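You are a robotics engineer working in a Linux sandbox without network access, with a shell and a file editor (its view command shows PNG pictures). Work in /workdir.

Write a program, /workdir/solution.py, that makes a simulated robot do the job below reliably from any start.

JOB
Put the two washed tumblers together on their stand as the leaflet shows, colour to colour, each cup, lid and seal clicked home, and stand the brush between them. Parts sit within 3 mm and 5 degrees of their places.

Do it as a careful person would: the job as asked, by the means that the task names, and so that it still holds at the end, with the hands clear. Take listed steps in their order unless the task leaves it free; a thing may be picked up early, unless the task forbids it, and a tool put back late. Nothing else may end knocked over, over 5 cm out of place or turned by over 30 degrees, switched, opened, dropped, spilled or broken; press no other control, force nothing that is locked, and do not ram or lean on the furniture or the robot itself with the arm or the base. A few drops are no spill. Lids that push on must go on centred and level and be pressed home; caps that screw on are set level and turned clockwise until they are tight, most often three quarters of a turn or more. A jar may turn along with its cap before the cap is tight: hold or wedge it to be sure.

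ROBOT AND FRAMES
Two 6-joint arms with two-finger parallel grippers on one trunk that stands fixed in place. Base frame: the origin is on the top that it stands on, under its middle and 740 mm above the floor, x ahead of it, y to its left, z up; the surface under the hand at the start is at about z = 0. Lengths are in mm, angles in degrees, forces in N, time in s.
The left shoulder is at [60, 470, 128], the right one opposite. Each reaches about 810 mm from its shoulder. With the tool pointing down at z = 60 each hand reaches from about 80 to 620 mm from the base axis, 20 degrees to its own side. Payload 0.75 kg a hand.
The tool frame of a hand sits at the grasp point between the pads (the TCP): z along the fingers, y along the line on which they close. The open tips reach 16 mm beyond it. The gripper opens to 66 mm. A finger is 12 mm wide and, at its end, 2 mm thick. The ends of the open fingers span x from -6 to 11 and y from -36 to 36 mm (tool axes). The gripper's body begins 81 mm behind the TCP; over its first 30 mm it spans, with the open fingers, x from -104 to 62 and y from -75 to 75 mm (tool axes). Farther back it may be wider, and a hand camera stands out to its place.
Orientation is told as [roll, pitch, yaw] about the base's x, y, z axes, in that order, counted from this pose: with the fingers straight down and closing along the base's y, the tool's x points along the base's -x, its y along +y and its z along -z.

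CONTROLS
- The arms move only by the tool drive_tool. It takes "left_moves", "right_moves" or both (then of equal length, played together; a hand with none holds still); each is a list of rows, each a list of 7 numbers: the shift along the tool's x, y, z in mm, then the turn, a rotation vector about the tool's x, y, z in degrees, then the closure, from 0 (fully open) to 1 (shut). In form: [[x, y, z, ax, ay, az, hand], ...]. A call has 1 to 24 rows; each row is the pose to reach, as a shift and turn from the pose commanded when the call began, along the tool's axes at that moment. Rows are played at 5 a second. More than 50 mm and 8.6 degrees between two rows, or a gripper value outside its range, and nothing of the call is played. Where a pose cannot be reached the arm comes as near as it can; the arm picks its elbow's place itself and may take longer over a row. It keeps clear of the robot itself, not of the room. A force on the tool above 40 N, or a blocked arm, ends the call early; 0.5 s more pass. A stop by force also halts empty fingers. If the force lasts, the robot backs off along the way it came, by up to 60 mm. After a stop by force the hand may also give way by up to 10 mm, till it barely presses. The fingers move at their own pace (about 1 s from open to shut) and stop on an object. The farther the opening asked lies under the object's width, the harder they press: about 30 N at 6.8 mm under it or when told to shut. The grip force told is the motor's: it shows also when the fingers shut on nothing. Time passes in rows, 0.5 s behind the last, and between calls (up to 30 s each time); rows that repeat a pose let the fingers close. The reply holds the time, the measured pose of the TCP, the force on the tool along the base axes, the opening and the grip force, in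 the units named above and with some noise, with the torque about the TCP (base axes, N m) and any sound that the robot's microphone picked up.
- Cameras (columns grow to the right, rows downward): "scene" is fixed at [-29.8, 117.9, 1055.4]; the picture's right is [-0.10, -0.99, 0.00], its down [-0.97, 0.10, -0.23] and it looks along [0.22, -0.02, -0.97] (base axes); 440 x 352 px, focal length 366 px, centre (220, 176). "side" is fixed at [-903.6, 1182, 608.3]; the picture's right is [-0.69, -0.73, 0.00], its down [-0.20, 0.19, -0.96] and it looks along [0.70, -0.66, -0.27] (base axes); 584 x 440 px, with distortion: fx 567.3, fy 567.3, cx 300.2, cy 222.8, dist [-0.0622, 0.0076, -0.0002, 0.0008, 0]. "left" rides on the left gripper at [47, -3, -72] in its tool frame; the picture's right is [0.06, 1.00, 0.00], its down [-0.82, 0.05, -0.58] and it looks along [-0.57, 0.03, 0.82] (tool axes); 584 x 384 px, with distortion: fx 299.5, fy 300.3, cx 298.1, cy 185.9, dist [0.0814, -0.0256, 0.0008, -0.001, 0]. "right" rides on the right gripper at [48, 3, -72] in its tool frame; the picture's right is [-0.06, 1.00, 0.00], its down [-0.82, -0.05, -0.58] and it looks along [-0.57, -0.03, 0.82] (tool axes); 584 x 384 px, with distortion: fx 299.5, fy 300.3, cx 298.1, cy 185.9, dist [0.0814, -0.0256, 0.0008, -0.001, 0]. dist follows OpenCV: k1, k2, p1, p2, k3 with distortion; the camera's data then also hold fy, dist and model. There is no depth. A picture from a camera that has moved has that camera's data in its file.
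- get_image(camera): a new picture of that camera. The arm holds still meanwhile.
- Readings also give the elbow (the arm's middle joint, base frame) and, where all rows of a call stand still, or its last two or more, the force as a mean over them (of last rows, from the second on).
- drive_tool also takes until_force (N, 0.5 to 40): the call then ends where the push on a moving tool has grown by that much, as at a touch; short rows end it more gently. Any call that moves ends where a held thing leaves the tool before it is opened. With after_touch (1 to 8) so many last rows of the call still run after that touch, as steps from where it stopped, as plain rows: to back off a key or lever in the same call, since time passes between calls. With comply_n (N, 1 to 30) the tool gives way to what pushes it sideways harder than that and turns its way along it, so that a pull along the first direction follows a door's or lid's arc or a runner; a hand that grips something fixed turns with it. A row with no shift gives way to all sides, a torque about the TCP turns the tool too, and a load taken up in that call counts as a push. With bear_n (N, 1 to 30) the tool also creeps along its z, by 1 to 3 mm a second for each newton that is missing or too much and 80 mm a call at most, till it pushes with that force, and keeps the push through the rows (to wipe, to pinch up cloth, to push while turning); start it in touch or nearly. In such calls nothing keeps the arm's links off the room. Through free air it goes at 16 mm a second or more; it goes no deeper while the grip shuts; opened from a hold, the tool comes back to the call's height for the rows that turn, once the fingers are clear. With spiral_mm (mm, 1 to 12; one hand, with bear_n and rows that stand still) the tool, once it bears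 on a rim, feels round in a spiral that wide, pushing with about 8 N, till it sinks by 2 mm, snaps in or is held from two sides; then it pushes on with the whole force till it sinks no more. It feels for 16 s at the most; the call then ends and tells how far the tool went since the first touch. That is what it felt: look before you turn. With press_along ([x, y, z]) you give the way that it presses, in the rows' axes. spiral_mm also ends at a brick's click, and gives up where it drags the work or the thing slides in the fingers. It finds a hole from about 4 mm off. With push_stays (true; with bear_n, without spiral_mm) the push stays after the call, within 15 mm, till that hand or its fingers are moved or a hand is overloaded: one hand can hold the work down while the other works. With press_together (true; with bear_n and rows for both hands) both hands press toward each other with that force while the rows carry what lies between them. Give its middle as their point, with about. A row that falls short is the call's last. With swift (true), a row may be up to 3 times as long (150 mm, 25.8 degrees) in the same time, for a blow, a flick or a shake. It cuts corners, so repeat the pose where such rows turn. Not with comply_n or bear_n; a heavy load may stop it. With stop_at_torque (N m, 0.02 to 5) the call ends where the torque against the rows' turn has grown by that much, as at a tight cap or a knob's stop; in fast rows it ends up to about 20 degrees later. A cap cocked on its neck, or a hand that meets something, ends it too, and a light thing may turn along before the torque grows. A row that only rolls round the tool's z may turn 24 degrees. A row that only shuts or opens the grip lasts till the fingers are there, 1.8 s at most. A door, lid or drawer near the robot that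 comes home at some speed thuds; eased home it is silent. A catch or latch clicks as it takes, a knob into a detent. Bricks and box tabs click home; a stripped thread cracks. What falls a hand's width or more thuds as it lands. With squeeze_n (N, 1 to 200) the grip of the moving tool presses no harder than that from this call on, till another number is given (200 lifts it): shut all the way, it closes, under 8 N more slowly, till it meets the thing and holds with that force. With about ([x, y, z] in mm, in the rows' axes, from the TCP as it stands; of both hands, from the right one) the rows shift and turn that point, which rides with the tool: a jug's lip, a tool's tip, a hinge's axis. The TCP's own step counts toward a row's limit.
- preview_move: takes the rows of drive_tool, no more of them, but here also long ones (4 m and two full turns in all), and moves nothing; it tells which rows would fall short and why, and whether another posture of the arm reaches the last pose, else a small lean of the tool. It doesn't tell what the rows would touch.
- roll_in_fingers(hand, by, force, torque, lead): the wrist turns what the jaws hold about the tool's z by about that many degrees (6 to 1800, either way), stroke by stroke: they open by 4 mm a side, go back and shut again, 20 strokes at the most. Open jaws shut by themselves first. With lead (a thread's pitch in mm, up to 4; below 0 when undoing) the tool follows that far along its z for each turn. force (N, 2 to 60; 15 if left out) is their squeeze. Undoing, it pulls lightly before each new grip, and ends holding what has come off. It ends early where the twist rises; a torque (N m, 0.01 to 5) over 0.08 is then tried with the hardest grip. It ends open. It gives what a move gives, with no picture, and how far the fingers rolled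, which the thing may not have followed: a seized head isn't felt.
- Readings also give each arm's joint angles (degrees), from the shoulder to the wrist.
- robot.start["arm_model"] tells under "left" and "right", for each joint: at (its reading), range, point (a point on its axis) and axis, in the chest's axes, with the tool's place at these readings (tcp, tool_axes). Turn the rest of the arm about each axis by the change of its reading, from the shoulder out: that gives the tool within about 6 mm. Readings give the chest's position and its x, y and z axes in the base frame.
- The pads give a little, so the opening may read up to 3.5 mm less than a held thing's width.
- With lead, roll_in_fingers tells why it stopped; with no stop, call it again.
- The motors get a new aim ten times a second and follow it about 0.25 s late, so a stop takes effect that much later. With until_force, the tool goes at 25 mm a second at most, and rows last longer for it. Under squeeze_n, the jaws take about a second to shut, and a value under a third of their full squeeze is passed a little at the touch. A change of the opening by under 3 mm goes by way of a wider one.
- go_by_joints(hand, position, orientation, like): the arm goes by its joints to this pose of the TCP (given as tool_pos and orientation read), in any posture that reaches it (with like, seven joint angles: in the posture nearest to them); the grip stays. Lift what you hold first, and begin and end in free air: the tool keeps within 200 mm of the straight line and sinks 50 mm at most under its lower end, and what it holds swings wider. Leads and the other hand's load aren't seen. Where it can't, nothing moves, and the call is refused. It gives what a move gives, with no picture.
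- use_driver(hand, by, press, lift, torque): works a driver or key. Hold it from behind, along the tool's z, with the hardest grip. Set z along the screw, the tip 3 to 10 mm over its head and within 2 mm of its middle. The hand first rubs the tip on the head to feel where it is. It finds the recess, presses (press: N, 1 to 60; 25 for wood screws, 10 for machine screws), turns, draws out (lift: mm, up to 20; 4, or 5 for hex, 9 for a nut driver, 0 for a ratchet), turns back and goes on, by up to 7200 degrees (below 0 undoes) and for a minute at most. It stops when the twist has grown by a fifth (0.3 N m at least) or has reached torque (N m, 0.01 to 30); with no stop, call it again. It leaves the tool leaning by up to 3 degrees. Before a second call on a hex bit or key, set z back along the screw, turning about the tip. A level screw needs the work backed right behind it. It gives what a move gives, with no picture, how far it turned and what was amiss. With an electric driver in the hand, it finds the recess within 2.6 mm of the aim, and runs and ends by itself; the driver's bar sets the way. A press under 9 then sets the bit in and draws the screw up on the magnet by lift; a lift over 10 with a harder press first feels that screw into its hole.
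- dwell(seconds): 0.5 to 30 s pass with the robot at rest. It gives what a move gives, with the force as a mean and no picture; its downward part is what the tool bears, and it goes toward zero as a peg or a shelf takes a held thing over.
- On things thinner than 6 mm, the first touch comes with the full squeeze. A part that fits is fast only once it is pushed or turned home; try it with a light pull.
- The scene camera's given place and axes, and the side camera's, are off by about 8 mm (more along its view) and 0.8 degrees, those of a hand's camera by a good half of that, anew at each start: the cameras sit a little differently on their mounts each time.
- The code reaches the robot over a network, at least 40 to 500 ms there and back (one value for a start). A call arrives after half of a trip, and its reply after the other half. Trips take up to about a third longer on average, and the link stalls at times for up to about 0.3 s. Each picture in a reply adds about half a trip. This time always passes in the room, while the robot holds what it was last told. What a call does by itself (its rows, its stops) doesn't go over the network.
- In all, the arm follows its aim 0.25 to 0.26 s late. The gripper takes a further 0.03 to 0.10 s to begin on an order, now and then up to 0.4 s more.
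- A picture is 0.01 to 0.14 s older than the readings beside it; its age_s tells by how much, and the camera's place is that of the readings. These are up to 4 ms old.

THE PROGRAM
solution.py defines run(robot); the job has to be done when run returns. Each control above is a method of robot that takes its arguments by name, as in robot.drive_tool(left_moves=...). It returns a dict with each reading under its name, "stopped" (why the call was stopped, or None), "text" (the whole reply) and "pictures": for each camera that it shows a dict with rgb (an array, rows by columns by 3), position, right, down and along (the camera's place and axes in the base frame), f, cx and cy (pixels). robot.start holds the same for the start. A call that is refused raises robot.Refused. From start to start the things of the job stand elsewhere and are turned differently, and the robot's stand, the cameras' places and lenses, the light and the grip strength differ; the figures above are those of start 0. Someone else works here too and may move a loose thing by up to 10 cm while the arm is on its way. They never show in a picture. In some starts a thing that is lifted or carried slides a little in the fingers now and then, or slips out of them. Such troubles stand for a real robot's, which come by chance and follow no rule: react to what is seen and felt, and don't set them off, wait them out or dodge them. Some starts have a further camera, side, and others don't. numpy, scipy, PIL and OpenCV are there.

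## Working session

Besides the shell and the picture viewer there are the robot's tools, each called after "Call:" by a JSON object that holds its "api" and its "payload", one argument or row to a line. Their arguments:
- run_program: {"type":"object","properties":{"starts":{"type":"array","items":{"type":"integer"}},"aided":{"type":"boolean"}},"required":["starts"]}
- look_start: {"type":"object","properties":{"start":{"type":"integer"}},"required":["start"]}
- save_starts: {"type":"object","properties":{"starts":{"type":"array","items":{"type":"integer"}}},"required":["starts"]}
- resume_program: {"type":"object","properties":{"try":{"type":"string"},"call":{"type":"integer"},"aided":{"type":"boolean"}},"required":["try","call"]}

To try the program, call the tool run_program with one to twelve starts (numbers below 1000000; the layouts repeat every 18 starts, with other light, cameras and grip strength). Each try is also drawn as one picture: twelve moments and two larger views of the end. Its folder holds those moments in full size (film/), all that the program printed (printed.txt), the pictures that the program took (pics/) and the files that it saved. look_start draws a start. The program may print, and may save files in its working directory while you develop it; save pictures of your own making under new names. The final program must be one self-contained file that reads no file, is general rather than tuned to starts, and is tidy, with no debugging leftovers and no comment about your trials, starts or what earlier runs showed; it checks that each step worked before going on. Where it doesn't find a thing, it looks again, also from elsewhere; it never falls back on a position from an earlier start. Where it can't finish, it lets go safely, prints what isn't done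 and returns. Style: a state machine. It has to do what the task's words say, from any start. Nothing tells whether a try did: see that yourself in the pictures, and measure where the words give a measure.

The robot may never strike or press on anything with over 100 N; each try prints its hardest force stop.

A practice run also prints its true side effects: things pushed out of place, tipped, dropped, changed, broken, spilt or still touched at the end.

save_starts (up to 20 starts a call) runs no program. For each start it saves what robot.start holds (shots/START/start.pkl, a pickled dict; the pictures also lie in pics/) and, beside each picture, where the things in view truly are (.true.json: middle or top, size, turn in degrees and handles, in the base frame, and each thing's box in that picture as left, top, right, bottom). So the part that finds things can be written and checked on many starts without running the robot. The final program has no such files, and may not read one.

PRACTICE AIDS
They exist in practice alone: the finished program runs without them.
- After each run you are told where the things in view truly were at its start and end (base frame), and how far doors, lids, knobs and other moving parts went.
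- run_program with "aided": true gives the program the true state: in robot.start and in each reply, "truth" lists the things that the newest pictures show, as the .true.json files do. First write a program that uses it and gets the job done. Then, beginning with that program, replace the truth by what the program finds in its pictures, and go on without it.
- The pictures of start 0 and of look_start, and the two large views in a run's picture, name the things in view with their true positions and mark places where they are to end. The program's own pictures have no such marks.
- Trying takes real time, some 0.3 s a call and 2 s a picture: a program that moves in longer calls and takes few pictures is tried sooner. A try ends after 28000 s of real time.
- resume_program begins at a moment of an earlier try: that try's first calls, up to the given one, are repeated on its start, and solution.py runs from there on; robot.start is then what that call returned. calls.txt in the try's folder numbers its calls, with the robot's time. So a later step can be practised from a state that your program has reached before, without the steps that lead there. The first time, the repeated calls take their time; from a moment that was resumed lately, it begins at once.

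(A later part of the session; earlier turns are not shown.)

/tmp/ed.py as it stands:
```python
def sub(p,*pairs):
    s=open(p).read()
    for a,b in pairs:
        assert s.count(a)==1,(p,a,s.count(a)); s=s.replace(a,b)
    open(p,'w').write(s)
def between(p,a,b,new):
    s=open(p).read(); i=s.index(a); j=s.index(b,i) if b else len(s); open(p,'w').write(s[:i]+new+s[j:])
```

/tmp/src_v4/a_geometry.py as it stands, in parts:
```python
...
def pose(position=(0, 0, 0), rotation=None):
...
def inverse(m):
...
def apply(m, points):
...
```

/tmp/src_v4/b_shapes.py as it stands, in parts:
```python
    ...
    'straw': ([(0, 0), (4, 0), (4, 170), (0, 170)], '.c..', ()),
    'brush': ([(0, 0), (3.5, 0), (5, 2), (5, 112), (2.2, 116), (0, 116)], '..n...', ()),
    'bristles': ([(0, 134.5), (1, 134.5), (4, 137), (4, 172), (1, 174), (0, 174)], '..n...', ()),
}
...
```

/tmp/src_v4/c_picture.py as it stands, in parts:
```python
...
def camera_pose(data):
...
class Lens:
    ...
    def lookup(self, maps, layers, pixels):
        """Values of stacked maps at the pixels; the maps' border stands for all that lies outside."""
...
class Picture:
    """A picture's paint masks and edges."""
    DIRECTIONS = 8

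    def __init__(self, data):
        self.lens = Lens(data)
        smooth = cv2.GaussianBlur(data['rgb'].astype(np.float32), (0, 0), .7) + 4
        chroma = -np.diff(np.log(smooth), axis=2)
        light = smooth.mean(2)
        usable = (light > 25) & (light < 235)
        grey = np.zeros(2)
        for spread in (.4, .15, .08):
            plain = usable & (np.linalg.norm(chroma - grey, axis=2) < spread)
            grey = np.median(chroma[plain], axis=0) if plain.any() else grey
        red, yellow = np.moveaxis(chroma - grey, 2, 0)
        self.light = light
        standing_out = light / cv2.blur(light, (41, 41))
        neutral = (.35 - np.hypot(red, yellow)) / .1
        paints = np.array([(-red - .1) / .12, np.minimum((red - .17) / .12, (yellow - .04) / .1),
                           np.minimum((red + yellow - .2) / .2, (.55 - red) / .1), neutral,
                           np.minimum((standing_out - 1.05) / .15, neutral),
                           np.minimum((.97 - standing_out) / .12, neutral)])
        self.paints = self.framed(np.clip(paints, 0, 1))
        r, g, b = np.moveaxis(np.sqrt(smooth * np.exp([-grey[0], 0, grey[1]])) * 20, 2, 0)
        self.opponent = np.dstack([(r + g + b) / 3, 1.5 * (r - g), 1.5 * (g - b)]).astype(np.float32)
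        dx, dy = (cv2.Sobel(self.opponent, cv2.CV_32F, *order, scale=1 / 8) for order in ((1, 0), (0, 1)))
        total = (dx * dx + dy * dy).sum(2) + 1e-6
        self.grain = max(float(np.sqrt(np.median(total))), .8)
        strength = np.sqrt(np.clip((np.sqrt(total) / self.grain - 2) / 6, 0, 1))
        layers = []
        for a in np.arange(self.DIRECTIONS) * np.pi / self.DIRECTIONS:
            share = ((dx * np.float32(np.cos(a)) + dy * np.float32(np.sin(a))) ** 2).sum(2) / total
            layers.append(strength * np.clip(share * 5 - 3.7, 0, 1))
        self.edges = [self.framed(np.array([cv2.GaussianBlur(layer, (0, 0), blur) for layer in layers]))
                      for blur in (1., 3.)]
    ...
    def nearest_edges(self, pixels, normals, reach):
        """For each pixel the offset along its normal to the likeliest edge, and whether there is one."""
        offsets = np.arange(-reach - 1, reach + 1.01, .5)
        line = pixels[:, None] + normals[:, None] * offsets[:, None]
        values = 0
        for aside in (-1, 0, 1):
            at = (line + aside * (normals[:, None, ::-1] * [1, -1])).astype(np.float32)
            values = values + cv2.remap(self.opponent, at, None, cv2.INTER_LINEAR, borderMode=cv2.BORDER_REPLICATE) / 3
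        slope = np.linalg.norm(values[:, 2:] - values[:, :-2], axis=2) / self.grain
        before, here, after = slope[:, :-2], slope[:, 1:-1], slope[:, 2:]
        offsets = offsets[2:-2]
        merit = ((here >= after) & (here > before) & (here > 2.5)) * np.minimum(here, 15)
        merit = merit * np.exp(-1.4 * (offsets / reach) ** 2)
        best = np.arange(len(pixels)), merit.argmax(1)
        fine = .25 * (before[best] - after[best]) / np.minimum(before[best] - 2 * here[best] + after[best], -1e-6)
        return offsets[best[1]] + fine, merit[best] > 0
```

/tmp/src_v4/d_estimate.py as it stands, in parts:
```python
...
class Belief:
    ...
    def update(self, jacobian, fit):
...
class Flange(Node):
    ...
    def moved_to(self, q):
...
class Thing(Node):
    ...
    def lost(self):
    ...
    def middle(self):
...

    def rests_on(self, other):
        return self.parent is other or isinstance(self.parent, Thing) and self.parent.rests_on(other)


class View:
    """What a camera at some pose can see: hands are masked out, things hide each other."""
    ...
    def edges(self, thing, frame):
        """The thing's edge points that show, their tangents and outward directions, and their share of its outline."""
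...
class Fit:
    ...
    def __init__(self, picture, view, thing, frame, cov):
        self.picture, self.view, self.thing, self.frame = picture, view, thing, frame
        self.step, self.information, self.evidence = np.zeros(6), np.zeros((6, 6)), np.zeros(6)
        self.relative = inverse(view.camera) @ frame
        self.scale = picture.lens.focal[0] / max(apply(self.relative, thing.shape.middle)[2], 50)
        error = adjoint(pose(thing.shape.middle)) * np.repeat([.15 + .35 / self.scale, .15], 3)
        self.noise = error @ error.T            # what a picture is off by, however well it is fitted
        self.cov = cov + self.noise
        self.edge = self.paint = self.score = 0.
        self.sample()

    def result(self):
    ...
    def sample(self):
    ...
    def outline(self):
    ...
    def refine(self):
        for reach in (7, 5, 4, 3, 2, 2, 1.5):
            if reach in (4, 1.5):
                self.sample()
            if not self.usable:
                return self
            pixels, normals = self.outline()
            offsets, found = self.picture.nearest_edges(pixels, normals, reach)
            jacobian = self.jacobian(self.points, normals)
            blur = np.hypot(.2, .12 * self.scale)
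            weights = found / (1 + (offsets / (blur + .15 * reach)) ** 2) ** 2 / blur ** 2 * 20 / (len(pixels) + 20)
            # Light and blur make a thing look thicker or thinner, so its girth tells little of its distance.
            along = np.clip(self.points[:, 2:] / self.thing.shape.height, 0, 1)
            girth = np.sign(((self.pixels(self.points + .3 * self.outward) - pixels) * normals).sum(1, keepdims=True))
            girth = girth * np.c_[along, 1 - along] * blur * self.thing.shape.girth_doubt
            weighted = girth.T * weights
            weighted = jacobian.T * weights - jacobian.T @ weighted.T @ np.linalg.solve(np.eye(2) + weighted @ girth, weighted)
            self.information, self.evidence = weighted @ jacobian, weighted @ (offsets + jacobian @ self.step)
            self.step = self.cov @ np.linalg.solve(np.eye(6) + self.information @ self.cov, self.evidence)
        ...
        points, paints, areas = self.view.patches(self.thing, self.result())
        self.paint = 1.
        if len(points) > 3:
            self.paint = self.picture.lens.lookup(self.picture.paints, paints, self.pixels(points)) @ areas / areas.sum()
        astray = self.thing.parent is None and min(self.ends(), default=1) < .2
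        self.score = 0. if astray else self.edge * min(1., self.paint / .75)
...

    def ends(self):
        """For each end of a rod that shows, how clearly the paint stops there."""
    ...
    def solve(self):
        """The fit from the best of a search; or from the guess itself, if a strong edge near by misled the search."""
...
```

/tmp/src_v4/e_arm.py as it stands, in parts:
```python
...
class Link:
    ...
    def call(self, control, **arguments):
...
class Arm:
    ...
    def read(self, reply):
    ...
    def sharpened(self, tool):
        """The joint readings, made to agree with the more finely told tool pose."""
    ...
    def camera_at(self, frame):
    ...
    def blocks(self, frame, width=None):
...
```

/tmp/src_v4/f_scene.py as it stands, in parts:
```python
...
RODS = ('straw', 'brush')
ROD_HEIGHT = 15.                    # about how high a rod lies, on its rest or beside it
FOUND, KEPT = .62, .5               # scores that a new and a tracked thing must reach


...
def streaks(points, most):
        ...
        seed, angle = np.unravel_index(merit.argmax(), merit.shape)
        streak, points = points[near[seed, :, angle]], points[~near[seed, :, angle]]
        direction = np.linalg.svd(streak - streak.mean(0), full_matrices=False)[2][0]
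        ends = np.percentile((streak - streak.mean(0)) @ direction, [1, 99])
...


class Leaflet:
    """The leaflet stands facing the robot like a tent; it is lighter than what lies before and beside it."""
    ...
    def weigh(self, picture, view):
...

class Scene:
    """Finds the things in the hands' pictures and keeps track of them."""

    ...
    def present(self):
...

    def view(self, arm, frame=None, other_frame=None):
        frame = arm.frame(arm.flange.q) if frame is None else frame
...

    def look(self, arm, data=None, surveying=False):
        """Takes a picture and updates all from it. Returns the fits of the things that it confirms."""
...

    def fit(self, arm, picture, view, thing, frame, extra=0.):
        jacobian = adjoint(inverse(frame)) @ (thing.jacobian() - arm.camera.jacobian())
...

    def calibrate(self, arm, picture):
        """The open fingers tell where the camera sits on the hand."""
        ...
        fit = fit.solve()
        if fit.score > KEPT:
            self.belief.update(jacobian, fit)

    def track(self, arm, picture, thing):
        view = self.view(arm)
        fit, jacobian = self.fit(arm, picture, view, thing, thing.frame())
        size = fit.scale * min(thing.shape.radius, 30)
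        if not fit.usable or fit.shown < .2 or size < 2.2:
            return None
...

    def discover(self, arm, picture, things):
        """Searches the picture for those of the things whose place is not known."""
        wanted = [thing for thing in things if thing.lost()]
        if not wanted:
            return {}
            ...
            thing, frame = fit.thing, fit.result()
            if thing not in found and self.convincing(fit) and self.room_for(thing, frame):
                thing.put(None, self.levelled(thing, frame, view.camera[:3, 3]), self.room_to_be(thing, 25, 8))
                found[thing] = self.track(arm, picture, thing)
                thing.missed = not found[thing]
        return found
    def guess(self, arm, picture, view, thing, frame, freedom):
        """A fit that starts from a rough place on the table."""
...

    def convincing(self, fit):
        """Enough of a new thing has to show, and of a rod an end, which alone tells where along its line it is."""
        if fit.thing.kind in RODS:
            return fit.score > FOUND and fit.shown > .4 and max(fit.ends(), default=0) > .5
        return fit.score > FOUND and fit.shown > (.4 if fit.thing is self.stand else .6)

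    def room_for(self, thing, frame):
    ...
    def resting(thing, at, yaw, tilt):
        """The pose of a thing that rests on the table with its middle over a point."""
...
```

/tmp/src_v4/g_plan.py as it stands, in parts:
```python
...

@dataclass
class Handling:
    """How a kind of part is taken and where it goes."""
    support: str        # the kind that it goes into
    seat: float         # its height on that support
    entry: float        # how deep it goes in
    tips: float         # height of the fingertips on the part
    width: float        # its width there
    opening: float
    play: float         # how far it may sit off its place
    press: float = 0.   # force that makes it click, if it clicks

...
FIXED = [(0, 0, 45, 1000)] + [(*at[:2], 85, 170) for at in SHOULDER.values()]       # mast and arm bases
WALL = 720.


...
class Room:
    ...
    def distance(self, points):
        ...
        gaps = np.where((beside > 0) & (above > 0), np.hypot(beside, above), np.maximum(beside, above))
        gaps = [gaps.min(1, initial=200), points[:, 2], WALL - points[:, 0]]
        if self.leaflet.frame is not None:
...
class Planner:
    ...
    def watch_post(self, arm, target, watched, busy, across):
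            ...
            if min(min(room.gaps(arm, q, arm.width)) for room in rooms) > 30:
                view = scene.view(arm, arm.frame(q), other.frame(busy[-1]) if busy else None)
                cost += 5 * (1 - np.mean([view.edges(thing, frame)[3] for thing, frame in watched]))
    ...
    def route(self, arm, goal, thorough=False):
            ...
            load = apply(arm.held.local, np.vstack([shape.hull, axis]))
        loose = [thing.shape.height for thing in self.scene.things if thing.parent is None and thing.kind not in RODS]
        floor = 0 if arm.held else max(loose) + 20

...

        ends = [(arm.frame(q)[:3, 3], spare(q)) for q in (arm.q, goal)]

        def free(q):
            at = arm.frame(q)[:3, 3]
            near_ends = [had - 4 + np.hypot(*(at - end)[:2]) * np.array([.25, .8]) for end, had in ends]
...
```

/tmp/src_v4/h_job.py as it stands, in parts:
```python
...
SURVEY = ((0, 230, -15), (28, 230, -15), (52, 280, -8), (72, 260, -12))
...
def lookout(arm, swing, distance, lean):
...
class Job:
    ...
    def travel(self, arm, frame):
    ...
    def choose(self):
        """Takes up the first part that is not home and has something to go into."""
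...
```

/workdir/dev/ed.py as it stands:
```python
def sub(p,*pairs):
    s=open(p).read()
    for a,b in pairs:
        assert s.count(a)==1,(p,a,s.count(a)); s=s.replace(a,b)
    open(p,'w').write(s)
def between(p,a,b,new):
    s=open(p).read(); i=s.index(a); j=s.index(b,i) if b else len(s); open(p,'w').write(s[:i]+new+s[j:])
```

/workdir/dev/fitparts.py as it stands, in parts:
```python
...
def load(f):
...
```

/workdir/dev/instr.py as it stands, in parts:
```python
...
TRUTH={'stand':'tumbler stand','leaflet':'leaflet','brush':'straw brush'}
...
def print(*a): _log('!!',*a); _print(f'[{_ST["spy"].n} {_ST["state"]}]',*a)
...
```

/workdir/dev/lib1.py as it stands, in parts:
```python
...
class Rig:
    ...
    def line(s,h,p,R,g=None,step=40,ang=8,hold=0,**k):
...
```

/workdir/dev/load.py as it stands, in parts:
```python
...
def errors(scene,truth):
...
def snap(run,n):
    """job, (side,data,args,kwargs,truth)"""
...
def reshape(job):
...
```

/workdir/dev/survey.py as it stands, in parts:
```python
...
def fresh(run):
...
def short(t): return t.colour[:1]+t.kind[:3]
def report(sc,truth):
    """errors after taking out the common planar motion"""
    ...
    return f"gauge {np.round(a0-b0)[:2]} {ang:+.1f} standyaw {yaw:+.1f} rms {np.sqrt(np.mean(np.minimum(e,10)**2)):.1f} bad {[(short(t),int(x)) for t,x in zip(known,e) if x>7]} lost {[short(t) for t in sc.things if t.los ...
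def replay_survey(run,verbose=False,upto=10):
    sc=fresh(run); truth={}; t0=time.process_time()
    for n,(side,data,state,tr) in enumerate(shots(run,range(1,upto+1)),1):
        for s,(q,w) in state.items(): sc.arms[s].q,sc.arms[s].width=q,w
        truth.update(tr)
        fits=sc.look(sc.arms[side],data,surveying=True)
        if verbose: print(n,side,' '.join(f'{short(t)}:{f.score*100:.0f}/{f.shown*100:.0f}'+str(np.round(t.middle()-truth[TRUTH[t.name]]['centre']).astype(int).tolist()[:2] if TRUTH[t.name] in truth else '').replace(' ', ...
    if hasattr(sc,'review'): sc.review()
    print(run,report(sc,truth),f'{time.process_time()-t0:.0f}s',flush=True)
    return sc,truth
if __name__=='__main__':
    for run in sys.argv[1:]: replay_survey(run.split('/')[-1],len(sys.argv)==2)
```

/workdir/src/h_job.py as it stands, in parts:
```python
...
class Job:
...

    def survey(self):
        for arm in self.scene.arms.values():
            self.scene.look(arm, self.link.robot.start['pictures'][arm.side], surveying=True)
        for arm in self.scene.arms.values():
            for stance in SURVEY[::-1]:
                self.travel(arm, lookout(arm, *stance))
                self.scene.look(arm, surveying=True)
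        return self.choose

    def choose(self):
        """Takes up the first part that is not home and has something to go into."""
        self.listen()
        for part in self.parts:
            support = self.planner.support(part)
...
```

```bash
cd /workdir; export OMP_NUM_THREADS=1; cat dev/regcmp.py; R1="023_start33 023_start35 023_start37 023_start18 023_start22 023_start25"; R2="023_start19 023_start21 023_start23 023_start28 023_start36 023_start39"
(python dev/regress.py /tmp/A1.pkl 3 $R1 & python dev/regress.py /tmp/A2.pkl 3 $R2; wait)
cat > /tmp/e.py <<'EOF'
exec(open('dev/ed.py').read())
sub('src/c_picture.py',
("""    DIRECTIONS = 8
""","""    DIRECTIONS, GAMMA = 8, 2.2
    OPPONENT = np.array([[20 / 3] * 3, [30, -30, 0], [0, 30, -30]], np.float32).T
"""),
("""        r, g, b = np.moveaxis(np.sqrt(smooth * np.exp([-grey[0], 0, grey[1]])) * 20, 2, 0)
        self.opponent = np.dstack([(r + g + b) / 3, 1.5 * (r - g), 1.5 * (g - b)]).astype(np.float32)
        dx, dy = (cv2.Sobel(self.opponent, cv2.CV_32F, *order, scale=1 / 8) for order in ((1, 0), (0, 1)))
""","""        balance = np.exp([-grey[0], 0, grey[1]]).astype(np.float32)
        self.linear = cv2.GaussianBlur(((data['rgb'] + np.float32(4)) * balance) ** self.GAMMA, (0, 0), .7)
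        opponent = np.sqrt(smooth * balance) @ self.OPPONENT
        dx, dy = (cv2.Sobel(opponent, cv2.CV_32F, *order, scale=1 / 8) for order in ((1, 0), (0, 1)))
"""),
('''        """For each pixel the offset along its normal to the likeliest edge, and whether there is one."""
''','''        """For each pixel the offset along its normal to the likeliest edge, and whether there is one.

        The edge is sought in linear light, since only there blur does not shift it.
        """
'''),
("cv2.remap(self.opponent, at,","cv2.remap(self.linear, at,"),
("""        slope = np.linalg.norm(""","""        power = .5 / self.GAMMA
        values = power * values * values.mean(1, keepdims=True) ** (power - 1) @ self.OPPONENT
        slope = np.linalg.norm("""))
EOF
python /tmp/e.py
(python dev/regress.py /tmp/B1.pkl 3 $R1 & python dev/regress.py /tmp/B2.pkl 3 $R2; wait)
python dev/regcmp.py /tmp/A1.pkl /tmp/B1.pkl | tail -20;  python dev/regcmp.py /tmp/A2.pkl /tmp/B2.pkl | tail -20
```

```text
import pickle,sys,numpy as np,collections
A,B=(pickle.load(open(f,'rb')) for f in sys.argv[1:3])
tot=collections.defaultdict(lambda:np.zeros(4))
for k in A:
    if k not in B: continue
    for name in set(A[k])|set(B[k]):
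        a,b=A[k].get(name,(0,None)),B[k].get(name,(0,None)); tot[name.split()[-1]]+=[a[0]>0,b[0]>0,a[0],b[0]]
        if a[1] is not None and b[1] is not None and np.abs(a[1]-b[1]).max()>1.5 or (a[0]>0)!=(b[0]>0) and name.split()[-1] in sys.argv[3:]:
            print(k,name,a[0],None if a[1] is None else a[1].round(0),'->',b[0],None if b[1] is None else b[1].round(0))
for k,v in tot.items(): print(k,int(v[0]),int(v[1]),'%.2f %.2f'%(v[2]/max(v[0],1),v[3]/max(v[1],1)))
('023_start33', 147) orange seal 0.86 [ 127. -207. -125.] -> 0.76 [ 132. -207. -125.]
('023_start33', 153) orange straw 0.98 [-24. -33.  15.] -> 0.83 [-19. -31.  12.]
('023_start33', 153) teal straw 0.89 [-29. -53.  -3.] -> 0.8 [-25. -48.  -3.]
('023_start33', 162) brush 0.97 [-4. -7. -6.] -> 0.88 [-5. -7. -4.]
('023_start33', 165) orange straw 0.81 [-20. -33.  12.] -> 0.62 [-21. -33.  14.]
('023_start33', 165) teal straw 0.88 [-35. -36.  16.] -> 0.81 [-17. -37.  -3.]
('023_start33', 174) teal straw 0.93 [-25. -47.  -3.] -> 0.77 [-24. -49.  -3.]
('023_start33', 174) brush 0.7 [ 13. -18.  10.] -> 0.61 [ 16. -14.   1.]
('023_start33', 177) teal cup 0.65 [ 44. -21.  -1.] -> 0.85 [ 50. -13.  -1.]
('023_start33', 198) brush 0.93 [ 1. -6. -1.] -> 0.88 [ 1. -4.  2.]
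('023_start35', 3) teal boot 0.69 [-6.  1.  0.] -> 0.72 [-3. -1.  0.]
('023_start37', 102) teal straw 0.79 [4. 2. 2.] -> 0.84 [6. 2. 2.]
('023_start25', 3) teal cup 0.88 [ 0. -2. -0.] -> 0.96 [-1. -1. -0.]
boot 228 236 0.79 0.84
straw 116 126 0.86 0.83
stand 134 139 0.74 0.83
lid 224 224 0.89 0.91
seal 172 179 0.83 0.89
brush 83 77 0.85 0.80
cup 233 234 0.81 0.86
('023_start19', 3) teal seal 0.9 [ 6.  0. -1.] -> 0.9 [ 5.  1. -1.]
('023_start23', 9) teal straw 0.99 [ 2.  2. -1.] -> 0.69 [2. 2. 1.]
('023_start23', 9) orange straw 0.97 [ 3.  2. -0.] -> 0.97 [3. 2. 2.]
('023_start28', 9) orange straw 0.96 [ 7. -2. -1.] -> 0.74 [ 6. -2.  1.]
('023_start36', 3) teal boot 0.69 [-1.  2. -0.] -> 0.82 [2. 2. 0.]
('023_start39', 3) teal lid 0.68 [ 232. -296.   -0.] -> 0.8 [ 231. -294.   -0.]
('023_start39', 93) orange seal 0.76 [ 39. 136.   2.] -> 0.87 [ 39. 149.   2.]
stand 113 113 0.79 0.84
boot 195 196 0.85 0.88
seal 135 136 0.87 0.89
lid 198 195 0.91 0.90
straw 99 98 0.91 0.86
brush 66 59 0.85 0.78
cup 188 189 0.86 0.87
```

```bash
cd /workdir; export OMP_NUM_THREADS=1; python dev/replay.py 023_start23:9:"teal straw" 023_start28:9:"orange straw" 023_start35:82:"orange straw" 023_start37:81:"teal straw" 023_start37:84:"brush" 023_start36:104:brush 023_start36:107:brush 023_start39:4:"teal lid" | cut -c1-200
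```

```text
9 right teal straw step [ 0.08  0.03  0.02  0.02 -0.01 -0.  ] sd [2.25 4.73 3.8  1.81 0.64 0.63] e/p/s 0.71 1.00 0.89 scale 1.03
9 right teal straw step [-0.17  0.06 -0.1   0.   -0.03 -0.  ] sd [2.29 4.65 3.8  1.81 0.64 0.63] e/p/s 0.69 1.00 0.90 scale 1.03
9 right teal straw step [-0.11 -0.02 -0.01  0.    0.01  0.  ] sd [2.25 4.73 3.8  1.81 0.64 0.63] e/p/s 0.67 1.00 0.90 scale 1.03
9 right teal straw step [-4.48 -0.55  1.09 -0.01  0.59  0.01] sd [ 6.77 27.72 25.03  8.    2.01  2.01] e/p/s 0.69 1.00 0.90 scale 1.02
9 right teal straw step [-4.33 -0.55  1.02 -0.02  0.59  0.  ] sd [ 9.52 29.79 26.28  9.44  2.84  2.84] e/p/s 0.69 1.00 0.89 scale 1.02
9 right orange straw step [-4.47  1.96 -6.64 -0.1  -0.17 -0.02] sd [6.67 2.89 5.51 0.79 1.99 2.02] e/p/s 0.74 1.00 1.00 scale 0.91
82 left orange straw step [-0.3   0.11 -0.43  0.04 -0.39 -0.02] sd [8.23 3.27 2.41 1.15 2.93 1.15] e/p/s 0.87 0.95 0.86 scale 1.21
81 left teal straw step [ 0.77  0.01 -0.    0.06 -0.35 -0.  ] sd [4.22 1.59 1.03 0.52 1.54 1.18] e/p/s 0.89 0.97 0.68 scale 0.92
84 left brush step [0.31 0.07 0.07 0.01 0.02 0.01] sd [1.04 0.96 0.93 0.21 0.22 2.01] e/p/s 1.00 1.00 0.44 scale 0.66
104 right brush step [ 0.37 -0.59 -0.47  0.06 -0.26 -0.01] sd [1.71 1.3  1.23 0.33 0.99 2.01] e/p/s 0.69 1.00 0.46 scale 2.25
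107 left brush step [-0.4   0.82 -0.55  0.38  0.18 -0.01] sd [0.89 1.25 0.82 0.38 0.28 1.15] e/p/s 0.90 1.00 0.83 scale 1.30
4 left teal lid step [ 2.98 -0.41  0.34 -0.01  0.01  0.24] sd [1.54 1.7  1.06 0.24 0.26 8.66] e/p/s 0.46 1.00 1.00 scale 0.61
4 left teal lid step [ 5.14 -3.21  0.03 -0.    0.03 -1.56] sd [ 8.15  8.18  1.1   0.26  0.28 10.  ] e/p/s 0.43 1.00 1.00 scale 0.61
```

View /tmp/m.png

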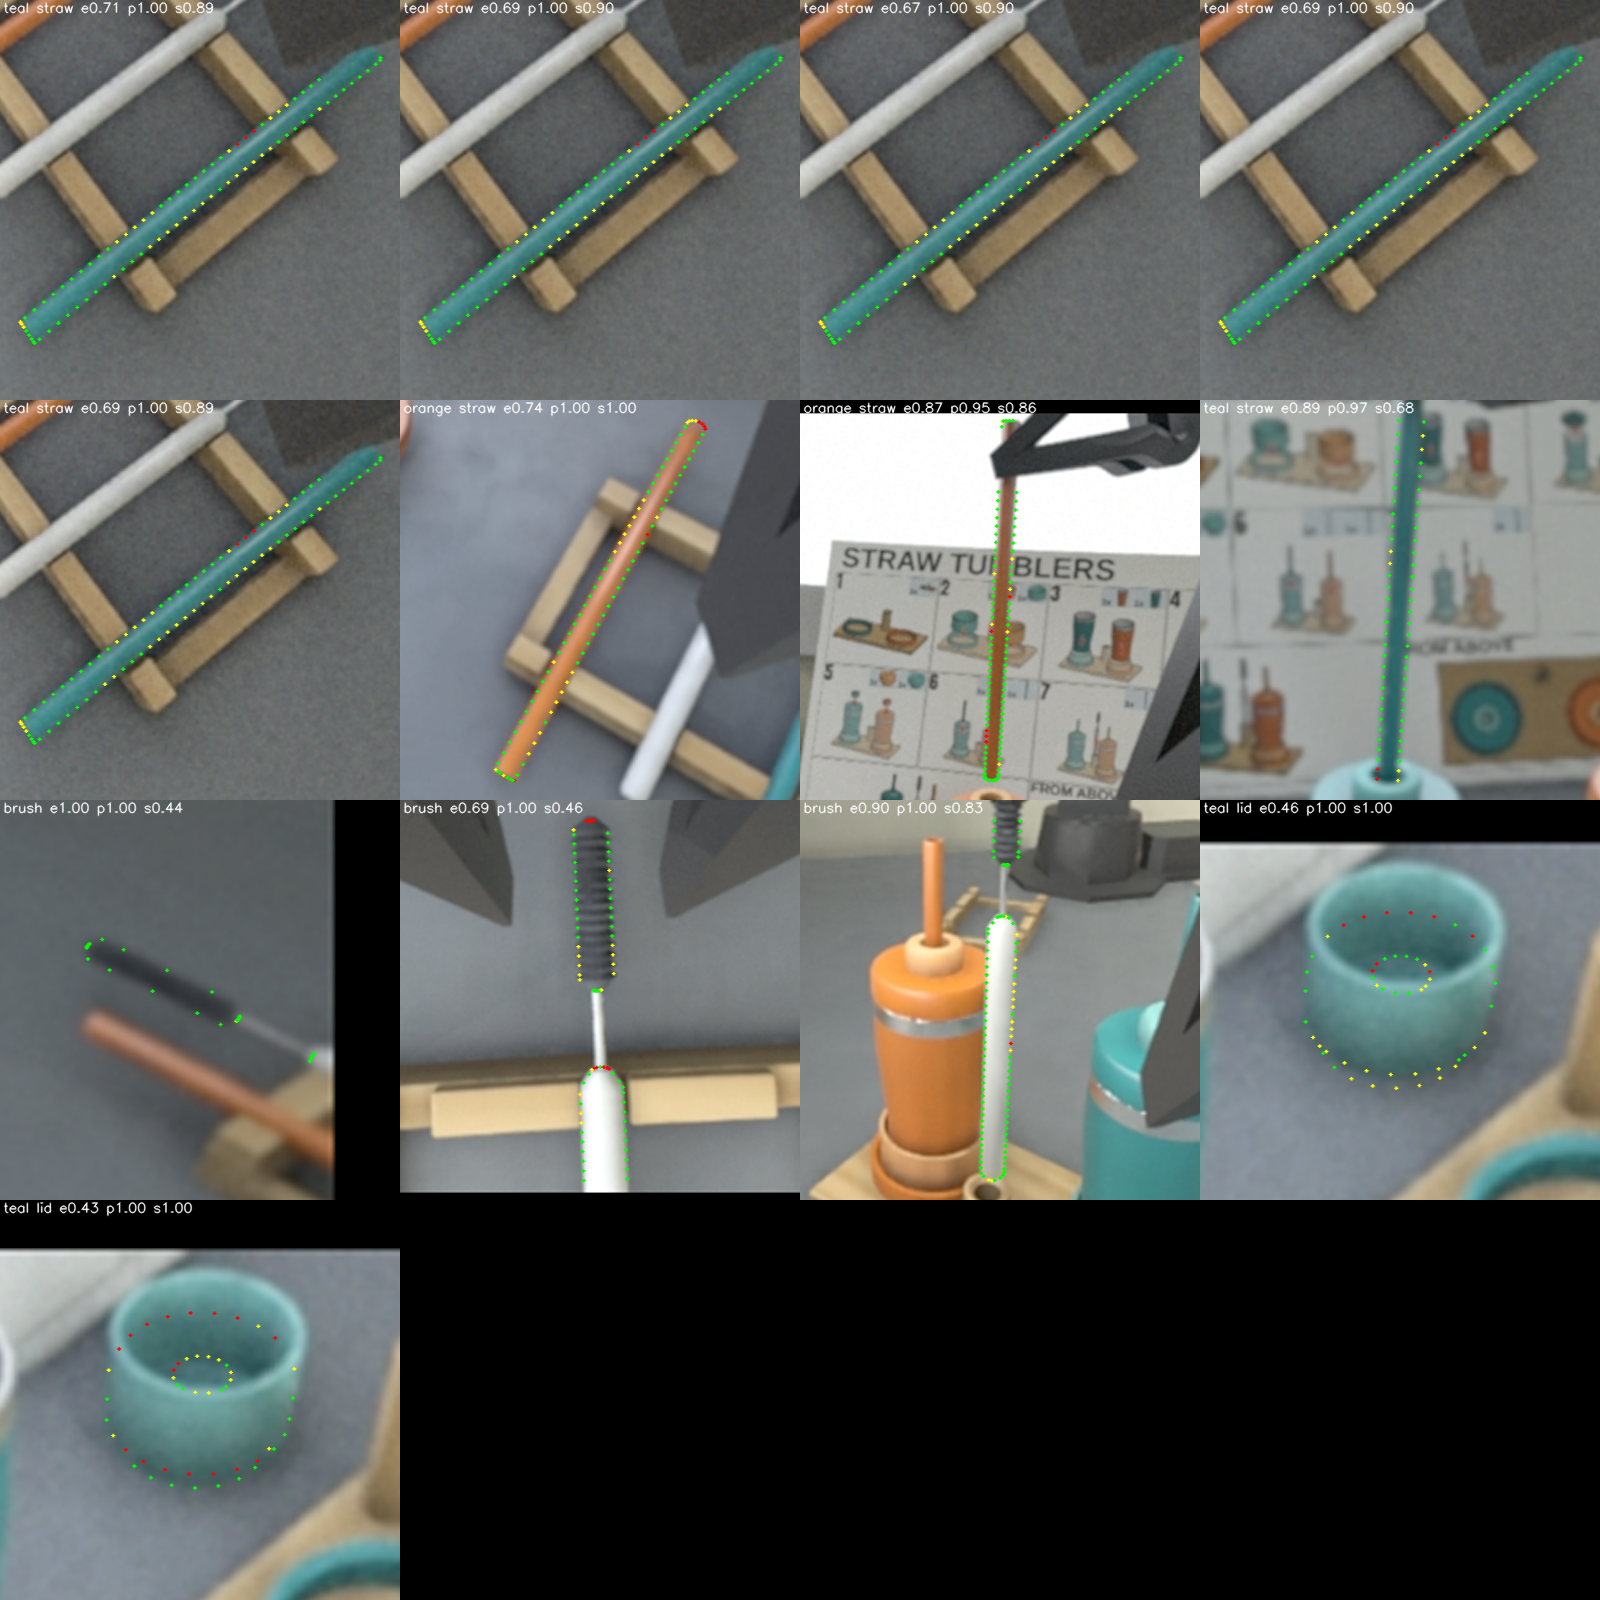

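```bash
cd /workdir; export OMP_NUM_THREADS=1; cat > /tmp/e.py <<'EOF'
exec(open('dev/ed.py').read())
between('src/d_estimate.py',"    def refine(self):","        self.edge = np.mean(",'''    def refine(self):
        """Draws the outline onto the nearest edges.

        Shading makes a thing look thicker or thinner, so its girth at either end is fitted along with its pose.
        """
        blur, swell = np.hypot(.2, .12 * self.scale), np.zeros(2)
        for reach in (7, 5, 4, 3, 2, 2, 1.5):
            if reach in (4, 1.5):
                self.sample()
            if not self.usable:
                return self
            pixels, normals = self.outline()
            along = np.clip(self.points[:, 2:] / self.thing.shape.height, 0, 1)
            girth = np.sign(((self.pixels(self.points + .3 * self.outward) - pixels) * normals).sum(1, keepdims=True))
            girth = girth * np.c_[along, 1 - along] * blur * self.thing.shape.girth_doubt
            bias = np.clip(girth @ swell, -3 * blur, 3 * blur)
            offsets, found = self.picture.nearest_edges(pixels + normals * bias[:, None], normals, reach)
            jacobian = self.jacobian(self.points, normals)
            weights = found / (1 + (offsets / (blur + .15 * reach)) ** 2) ** 2 / blur ** 2 * 20 / (len(pixels) + 20)
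            to_swell = np.linalg.solve(np.eye(2) + girth.T * weights @ girth, girth.T * weights)
            weighted = jacobian.T * weights - jacobian.T * weights @ girth @ to_swell
            wanted = offsets + bias + jacobian @ self.step
            self.information, self.evidence = weighted @ jacobian, weighted @ wanted
            self.step = self.cov @ np.linalg.solve(np.eye(6) + self.information @ self.cov, self.evidence)
            swell = to_swell @ (wanted - jacobian @ self.step)
''')
EOF
python /tmp/e.py
cat > /tmp/a.py <<'EOF'
exec(open('/workdir/dev/load.py').read())
import collections,re
acc=collections.defaultdict(list)
for run in sys.argv[1:]:
    L=open(f'runs/{run}/log.txt').read()
    for m in re.finditer(r'(?:approach|aim) (?:\w+ )?(\w+?) .*\n +look (\d+)',L):
        n=int(m.group(2)); job,(side,data,a,k,truth)=snap(run,n); reshape(job); sc=job.scene; fits=sc.look(sc.arms[side],data)
        f=fits.get(job.part)
        if not f: continue
        px,nr=f.outline(); off,found=f.picture.nearest_edges(px,nr,2.5); sg=np.sign(((f.pixels(f.points+.3*f.outward)-px)*nr).sum(1))
        side_=np.abs(f.tangents[:,2])>.7; r=np.hypot(*f.points[:,:2].T)
        for key in set(zip(side_,np.where(side_,f.points[:,2]//20*20,f.points[:,2].round(1)),np.where(side_,0,r.round(1)))):
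            s=found&(side_==key[0])&(np.where(side_,f.points[:,2]//20*20,f.points[:,2].round(1))==key[1])&(np.where(side_,0,r.round(1))==key[2])
            if s.sum()>3: acc[job.part.kind,'side' if key[0] else 'ring',float(key[1]),float(key[2])].append(np.mean((off*sg)[s])/f.scale)
for k in sorted(acc): print(k,len(acc[k]),'%+.2f sd %.2f'%(np.median(acc[k]),np.std(acc[k])))
EOF
python /tmp/a.py 023_start18 023_start19 023_start21 023_start22 023_start23 023_start25 023_start36 023_start37
```

```text
('boot', 'ring', 0.0, 27.9) 17 +0.20 sd 0.17
('boot', 'ring', 2.4, 29.4) 26 +0.04 sd 0.20
('boot', 'ring', 30.0, 27.0) 33 -0.02 sd 0.16
('boot', 'ring', 30.0, 27.1) 16 -0.12 sd 0.03
('boot', 'ring', 30.0, 29.5) 33 -0.07 sd 0.19
('boot', 'side', 0.0, 0.0) 33 -0.04 sd 0.24
('boot', 'side', 20.0, 0.0) 23 -0.17 sd 0.12
('brush', 'ring', 0.0, 3.5) 8 -0.24 sd 0.48
('brush', 'ring', 2.0, 5.0) 2 -0.29 sd 0.01
('brush', 'ring', 112.0, 5.0) 2 +0.09 sd 0.01
('brush', 'ring', 116.0, 2.2) 13 -0.32 sd 0.22
('brush', 'ring', 134.5, 1.0) 10 +0.28 sd 0.22
('brush', 'ring', 137.0, 4.0) 2 +0.31 sd 0.00
('brush', 'ring', 172.0, 4.0) 2 +0.31 sd 0.06
('brush', 'ring', 174.0, 1.0) 7 +0.40 sd 0.09
('brush', 'side', 0.0, 0.0) 10 -0.17 sd 0.36
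('brush', 'side', 20.0, 0.0) 10 -0.23 sd 0.44
('brush', 'side', 40.0, 0.0) 10 -0.20 sd 0.27
('brush', 'side', 60.0, 0.0) 10 -0.23 sd 0.31
('brush', 'side', 80.0, 0.0) 15 -0.24 sd 0.19
('brush', 'side', 100.0, 0.0) 16 -0.20 sd 0.15
('brush', 'side', 120.0, 0.0) 3 +0.50 sd 0.08
('brush', 'side', 140.0, 0.0) 12 +0.23 sd 0.15
('brush', 'side', 160.0, 0.0) 9 +0.23 sd 0.10
('cup', 'ring', 0.0, 22.4) 15 +0.00 sd 0.13
('cup', 'ring', 2.3, 24.6) 33 +0.13 sd 0.28
('cup', 'ring', 65.0, 28.1) 22 -0.08 sd 0.24
('cup', 'ring', 80.0, 29.0) 30 +0.09 sd 0.19
('cup', 'ring', 96.5, 28.9) 51 +0.01 sd 0.15
('cup', 'ring', 105.0, 26.7) 22 -0.09 sd 0.15
('cup', 'ring', 105.0, 28.9) 33 -0.17 sd 0.20
('cup', 'side', 0.0, 0.0) 21 +0.19 sd 0.14
('cup', 'side', 20.0, 0.0) 25 +0.09 sd 0.22
('cup', 'side', 40.0, 0.0) 27 +0.05 sd 0.29
('cup', 'side', 60.0, 0.0) 48 +0.13 sd 0.21
('cup', 'side', 80.0, 0.0) 44 +0.12 sd 0.24
('cup', 'side', 100.0, 0.0) 23 -0.06 sd 0.65
('lid', 'ring', 0.0, 9.1) 18 -0.15 sd 0.14
('lid', 'ring', 0.0, 24.0) 16 +0.20 sd 0.19
('lid', 'ring', 8.6, 29.4) 35 -0.05 sd 0.09
('lid', 'ring', 19.6, 29.4) 19 +0.09 sd 0.07
('lid', 'ring', 20.4, 9.1) 33 -0.13 sd 0.23
('lid', 'ring', 21.9, 10.7) 14 -0.09 sd 0.09
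('lid', 'ring', 21.9, 27.9) 6 +0.07 sd 0.05
('lid', 'ring', 21.9, 28.0) 34 +0.08 sd 0.09
('lid', 'side', 0.0, 0.0) 21 +0.10 sd 0.10
('seal', 'ring', 0.0, 4.8) 6 -0.14 sd 0.16
('seal', 'ring', 0.0, 7.4) 17 +0.12 sd 0.24
('seal', 'ring', 7.8, 13.4) 34 +0.01 sd 0.16
('seal', 'ring', 15.8, 4.8) 17 -0.15 sd 0.10
('seal', 'ring', 16.7, 13.4) 17 -0.01 sd 0.09
('seal', 'ring', 19.0, 7.0) 33 -0.01 sd 0.23
('seal', 'ring', 19.0, 12.0) 17 -0.04 sd 0.18
('seal', 'side', 0.0, 0.0) 17 +0.09 sd 0.07
('straw', 'ring', 0.0, 4.0) 34 -0.07 sd 0.22
('straw', 'ring', 170.0, 4.0) 13 -0.14 sd 0.07
('straw', 'side', 0.0, 0.0) 34 +0.04 sd 0.14
('straw', 'side', 20.0, 0.0) 34 +0.05 sd 0.16
('straw', 'side', 40.0, 0.0) 34 +0.07 sd 0.29
('straw', 'side', 60.0, 0.0) 32 +0.00 sd 0.21
('straw', 'side', 80.0, 0.0) 31 +0.02 sd 0.24
('straw', 'side', 100.0, 0.0) 40 -0.11 sd 0.23
('straw', 'side', 120.0, 0.0) 37 -0.11 sd 0.23
('straw', 'side', 140.0, 0.0) 19 -0.14 sd 0.13
('straw', 'side', 160.0, 0.0) 13 -0.08 sd 0.03
```

```bash
cd /workdir; export OMP_NUM_THREADS=1
cat > /tmp/e.py <<'EOF'
exec(open('dev/ed.py').read())
sub('src/b_shapes.py',
("""    'brush': ([(0, 0), (3.5, 0), (5, 2), (5, 112), (2.2, 116), (0, 116)], '..n...', ()),
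    'bristles': ([(0, 134.5), (1, 134.5), (4, 137), (4, 172), (1, 174), (0, 174)], '..n...', ()),""",
"""    'brush': ([(0, 0), (3.4, 0), (4.8, 2), (4.8, 112), (2.1, 115.7), (0, 115.7)], '..n...', ()),
    'bristles': ([(0, 134.3), (1, 134.3), (4.3, 137), (4.3, 172), (1, 174.3), (0, 174.3)], '..n...', ()),"""))
sub('src/c_picture.py',
("""        standing_out = light / cv2.blur(light, (41, 41))
""","""        standing_out = light / cv2.blur(light, (41, 41))
        ridge = light / cv2.morphologyEx(light, cv2.MORPH_OPEN, np.ones((41, 41), np.uint8))
"""),
("np.minimum((standing_out - 1.05) / .15, neutral),","np.minimum(np.minimum(standing_out - 1.05, ridge - 1.2) / .15, neutral),"))
sub('src/d_estimate.py',
("""        self.edge = self.paint = self.score = 0.
""","""        self.edge = self.paint = self.score = 0.
        self.paints_seen = 0
"""),
("""        self.paint = 1.
        if len(points) > 3:
            self.paint = self.picture.lens.lookup(self.picture.paints, paints, self.pixels(points)) @ areas / areas.sum()
""","""        match = self.picture.lens.lookup(self.picture.paints, paints, self.pixels(points))
        self.paint = match @ areas / areas.sum() if len(points) > 3 else 1.
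        self.paints_seen = np.sum(np.bincount(paints, match) > 2.5)
"""),
("""    def rests_on(self, other):""","""    def loose(self):
        return self.parent is None and self.kind != 'stand'

    def rests_on(self, other):"""))
sub('src/f_scene.py',
("""FOUND, KEPT = .62, .5               # scores that a new and a tracked thing must reach
""","""SURE, FOUND, KEPT = .78, .66, .5    # scores that leave no doubt, and that a new and a tracked thing must reach
"""),
("""        streak, points = points[near[seed, :, angle]], points[~near[seed, :, angle]]
""","""        line = np.flatnonzero(near[seed, :, angle])
        along = points[line, :2] @ [np.cos(angles[angle]), np.sin(angles[angle])]
        run = max(np.split(line[np.argsort(along)], np.flatnonzero(np.diff(np.sort(along)) > 25) + 1), key=len)
        streak, points = points[run], np.delete(points, run, 0)
"""),
("""class Scene:
""","""@dataclass
class Shot:
    \"\"\"A hand's picture, both arms' readings at that moment, and the fits of the things confirmed in it.\"\"\"
    arm: Arm
    data: dict
    readings: dict
    fits: dict


class Scene:
"""))
between('src/f_scene.py',"    def view(self, arm","    def fit(self, arm",'''    def view(self, arm, frame=None, other_frame=None, without=None):
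        """The view of the arm's camera as of the last shot studied, or with the hands at the given frames."""
        other = self.other(arm)
        if frame is None:
            frame, other_frame = arm.frame(arm.flange.q), other.frame(other.flange.q)
        return View(arm.lens, arm.camera_at(frame), arm.blocks(frame)[:4] + other.blocks(other_frame),
                    [thing for thing in self.present() if thing is not without])

    def shoot(self, arm, data=None):
        data = data or self.link.call('get_image', camera=arm.side)['pictures'][arm.side]
        other = self.other(arm)
        return Shot(arm, data, {arm: arm.sharpened(camera_pose(data) @ inverse(arm.mount)), other: other.q}, {})

    def recall(self, shot):
        for arm, q in shot.readings.items():
            arm.flange.moved_to(q)
        return Picture(shot.data)

    def look(self, arm):
        """Takes a picture and updates all from it. Returns the fits of the things that it confirms."""
        return self.study(self.shoot(arm), self.things)

    def study(self, shot, wanted, least=KEPT):
        """Tracks the known things that the shot has not yet confirmed, and searches it for the wanted ones."""
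        arm, picture = shot.arm, self.recall(shot)
        if arm.width > arm.OPEN - .3 and not shot.fits:
            shot.fits[arm.fingers] = self.calibrate(arm, picture)
        eye = arm.camera.frame()[:3, 3]
        for thing in sorted((t for t in self.things if t.known and not shot.fits.get(t)),
                            key=lambda t: (t is not self.stand, np.linalg.norm(t.middle() - eye))):
            shot.fits[thing] = self.track(arm, picture, thing, least)
        for group in ([self.stand], self.parts.values()):
            shot.fits.update(self.discover(arm, picture, [t for t in group if t in wanted and t.lost()], least))
        return {thing: fit for thing, fit in shot.fits.items() if fit}

    def find_leaflet(self, shots):
        self.leaflet = Leaflet()
        for shot in shots:
            self.leaflet.weigh(self.recall(shot), self.view(shot.arm))

    def survey(self, shots):
        """Studies shots of a scene at rest, the surest things first, since these settle the arms' errors."""
        for wanted, least in (([self.stand], SURE), (self.things, SURE), (self.things, KEPT)):
            self.find_leaflet(shots)
            for shot in shots:
                self.study(shot, wanted, least)
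        for thing in self.things:
            thing.missed &= sum(bool(shot.fits.get(thing)) for shot in shots) < 2

''')
sub('src/f_scene.py',
("""        if fit.score > KEPT:
            self.belief.update(jacobian, fit)

    def track(self, arm, picture, thing):""","""        if fit.score > KEPT:
            self.belief.update(jacobian, fit)

    def track(self, arm, picture, thing, least):"""),
("""        if fit.score > KEPT:
            self.belief.update(jacobian, fit)
            thing.missed = False
            return fit
        if fit.shown > .5 and fit.scale > .75 and (fit.score < .3 or fit.paint < .4):
            thing.missed = True
        return None
""","""        if KEPT < fit.score < SURE and self.mistaken(arm, picture, fit):
            thing.known = False
        elif fit.score > least:
            self.belief.update(jacobian, fit)
            thing.missed = False
            return fit
        elif fit.shown > .5 and fit.scale > .75 and (fit.score < .3 or fit.paint < .4):
            thing.missed = True
        return None

    def mistaken(self, arm, picture, fit):
        \"\"\"Whether what was taken for a part on the table looks more like another part of its colour.\"\"\"
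        thing = fit.thing
        if not thing.loose() or thing.kind in RODS or fit.shown < .5:
            return False
        view, at = self.view(arm, without=thing), apply(fit.result(), thing.shape.middle)
        rivals = [part for part in self.parts.values() if part.colour == thing.colour and part.kind not in (thing.kind, *RODS)]
        fits = (self.guess(arm, picture, view, rival, self.resting(rival, at, 0, 0), .6).solve() for rival in rivals)
        return any(other.score > fit.score + .12 and other.shown > .5 for other in fits)
"""),
("""    def discover(self, arm, picture, things):
        \"\"\"Searches the picture for those of the things whose place is not known.\"\"\"
        wanted = [thing for thing in things if thing.lost()]
""","""    def discover(self, arm, picture, wanted, least):
        \"\"\"Searches the picture for things whose place is not known.\"\"\"
"""),
("""            if thing not in found and self.convincing(fit) and self.room_for(thing, frame):""",
"""            if thing not in found and fit.score > max(least, FOUND) and self.complete(fit) and self.room_for(thing, frame):"""),
("""                found[thing] = self.track(arm, picture, thing)
""","""                found[thing] = self.track(arm, picture, thing, KEPT)
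"""),
("""    def convincing(self, fit):
        \"\"\"Enough of a new thing has to show, and of a rod an end, which alone tells where along its line it is.\"\"\"
        if fit.thing.kind in RODS:
            return fit.score > FOUND and fit.shown > .4 and max(fit.ends(), default=0) > .5
        return fit.score > FOUND and fit.shown > (.4 if fit.thing is self.stand else .6)
""","""    def complete(self, fit):
        \"\"\"Whether enough of a new thing shows to tell what and where it is: its paints, and of a rod an end.\"\"\"
        if fit.thing is self.stand:
            return fit.shown > .5 and fit.paints_seen == 3
        if fit.thing.kind in RODS:
            return fit.shown > .4 and max(fit.ends(), default=0) > .5
        return fit.shown > .6 and fit.paints_seen == 1
"""))
sub('src/g_plan.py',
("WALL = 720.\n","WALLS = np.array([690., 615.])      # how far the room is free ahead and to the sides\n"),
("points[:, 2], WALL - points[:, 0]]","points[:, 2], (WALLS - np.abs(points[:, :2])).min(1)]"),
("other.frame(busy[-1]) if busy else None)","other.frame(busy[-1] if busy else None))"),
("""        def free(q):
            at =""","""        if ends[1][1][0] < 0:
            return None

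        def free(q):
            at ="""),
("for q in (arm.q, goal)]\n\n        if ends","for q in (arm.q, goal)]\n        if ends"),
("if thing.parent is None and thing.kind not in RODS]\n        floor = 0 if arm.held else max(loose) + 20","if thing.parent is None and thing.kind not in RODS]\n        floor = 0 if arm.held else max(loose) + 20"))
between('src/h_job.py',"    def survey(self):","    def choose(self):",'''    def survey(self):
        scene = self.scene
        shots = [scene.shoot(arm, self.link.robot.start['pictures'][side]) for side, arm in scene.arms.items()]
        scene.find_leaflet(shots)
        for arm in scene.arms.values():
            for stance in SURVEY[::-1]:
                with contextlib.suppress(Trouble):
                    self.travel(arm, lookout(arm, *stance))
                    shots.append(scene.shoot(arm))
        scene.survey(shots)
        return self.choose

''')
between('dev/survey.py',"def replay_survey","if __name__",'''def replay_survey(run,verbose=False,upto=10):
    sc=fresh(run); truth={}; t0=time.process_time(); S=[]
    for n,(side,data,state,tr) in enumerate(shots(run,range(1,upto+1)),1):
        for s,(q,w) in state.items(): sc.arms[s].q,sc.arms[s].width=q,w
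        truth.update(tr); S.append(sc.shoot(sc.arms[side],data))
    study=sc.study
    def f(shot,*a):
        had={t for t,x in shot.fits.items() if x}; fits=study(shot,*a)
        if verbose: print([s is shot for s in S].index(True)+1,shot.arm.side,' '.join(f'{short(t)}:{f.score*100:.0f}/{f.shown*100:.0f}'+str(np.round(t.middle()-truth[TRUTH[t.name]]['centre']).astype(int).tolist()[:2] if TRUTH[t.name] in truth else '').replace(' ','') for t,f in fits.items() if t not in had),[short(t) for t in sc.things if t.known and t.missed])
        return fits
    sc.study=f; sc.survey(S)
    print(run,report(sc,truth),'views',''.join(str(sum(bool(s.fits.get(t)) for s in S)) for t in sc.things),f'{time.process_time()-t0:.0f}s',flush=True)
    return sc,truth
''')
EOF
python /tmp/e.py;  (head -15 /tmp/runs.txt | xargs python dev/survey.py > /tmp/svA.txt 2>&1 &  tail -n +16 /tmp/runs.txt | xargs python dev/survey.py > /tmp/svB.txt 2>&1; wait); cat /tmp/svA.txt /tmp/svB.txt
```

```text
021_start1 gauge [4. 2.] +0.0 standyaw -0.2 rms 1.2 bad [] lost [] leaf [6, -3] views 536334345344 19s
021_start15 gauge [ 2. -4.] +0.6 standyaw +0.2 rms 1.1 bad [] lost [] leaf [1, -3] views 735534412141 22s
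021_start3 gauge [-0. -3.] +0.5 standyaw +0.5 rms 0.8 bad [] lost [] leaf [-5, -8] views 765635355243 19s
021_start4 gauge [ 0. -2.] +0.5 standyaw +0.2 rms 0.8 bad [] lost ['tboo'] leaf [2, -7] views 704634541333 19s
021_start6 gauge [ 1. -1.] -0.3 standyaw +0.3 rms 0.7 bad [] lost ['tcup', 'tsea'] leaf [3, 1] views 533054504343 19s
021_start8 gauge [3. 0.] -0.1 standyaw +0.2 rms 0.7 bad [] lost [] leaf [3, -2] views 633444265232 72s
022_start10 gauge [6. 1.] -0.4 standyaw +0.0 rms 1.1 bad [] lost ['tboo'] leaf [9, 5] views 604534534243 16s
022_start11 gauge [-2.  0.] -0.3 standyaw +0.1 rms 0.9 bad [] lost [] leaf [-3, -4] views 634424535253 15s
022_start12 gauge [ 4. -4.] +0.2 standyaw +0.4 rms 1.0 bad [] lost [] leaf [9, -11] views 534633453222 16s
022_start13 gauge [3. 0.] -0.2 standyaw -0.2 rms 1.0 bad [] lost [] leaf [2, 1] views 644644543243 16s
022_start14 gauge [4. 4.] -0.5 standyaw -0.1 rms 0.8 bad [] lost [] leaf [6, 14] views 644526543232 16s
022_start16 gauge [-6. -1.] -0.0 standyaw -0.3 rms 1.1 bad [] lost ['tcup'] leaf [-5, -3] views 554045523244 16s
022_start17 gauge [-5.  1.] +0.3 standyaw -0.3 rms 1.2 bad [] lost [] leaf [-6, -7] views 543634524243 16s
022_start2 gauge [-6. -2.] +0.0 standyaw -0.4 rms 1.0 bad [] lost [] leaf [-8, 6] views 744554532344 17s
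022_start6 gauge [ 1. -1.] -0.3 standyaw +0.2 rms 0.8 bad [] lost ['tcup', 'tsea'] leaf [3, 1] views 533054504343 16s
022_start7 gauge [ 1. -1.] +0.3 standyaw +0.1 rms 1.1 bad [] lost [] leaf [2, -1] views 634642453222 19s
022_start8 gauge [3. 0.] -0.1 standyaw +0.2 rms 0.8 bad [] lost [] leaf [3, -2] views 633444265232 20s
022_start9 gauge [-2. -4.] +0.3 standyaw -0.4 rms 1.6 bad [] lost [] leaf [-1, 1] views 722433255354 18s
023_start18 gauge [ 1. -3.] +0.7 standyaw -0.4 rms 1.1 bad [] lost [] leaf [-3, -4] views 654244424244 19s
023_start19 gauge [3. 3.] -0.1 standyaw -0.3 rms 0.8 bad [] lost [] leaf [9, 3] views 537324445354 18s
xargs: python: terminated by signal 9
```

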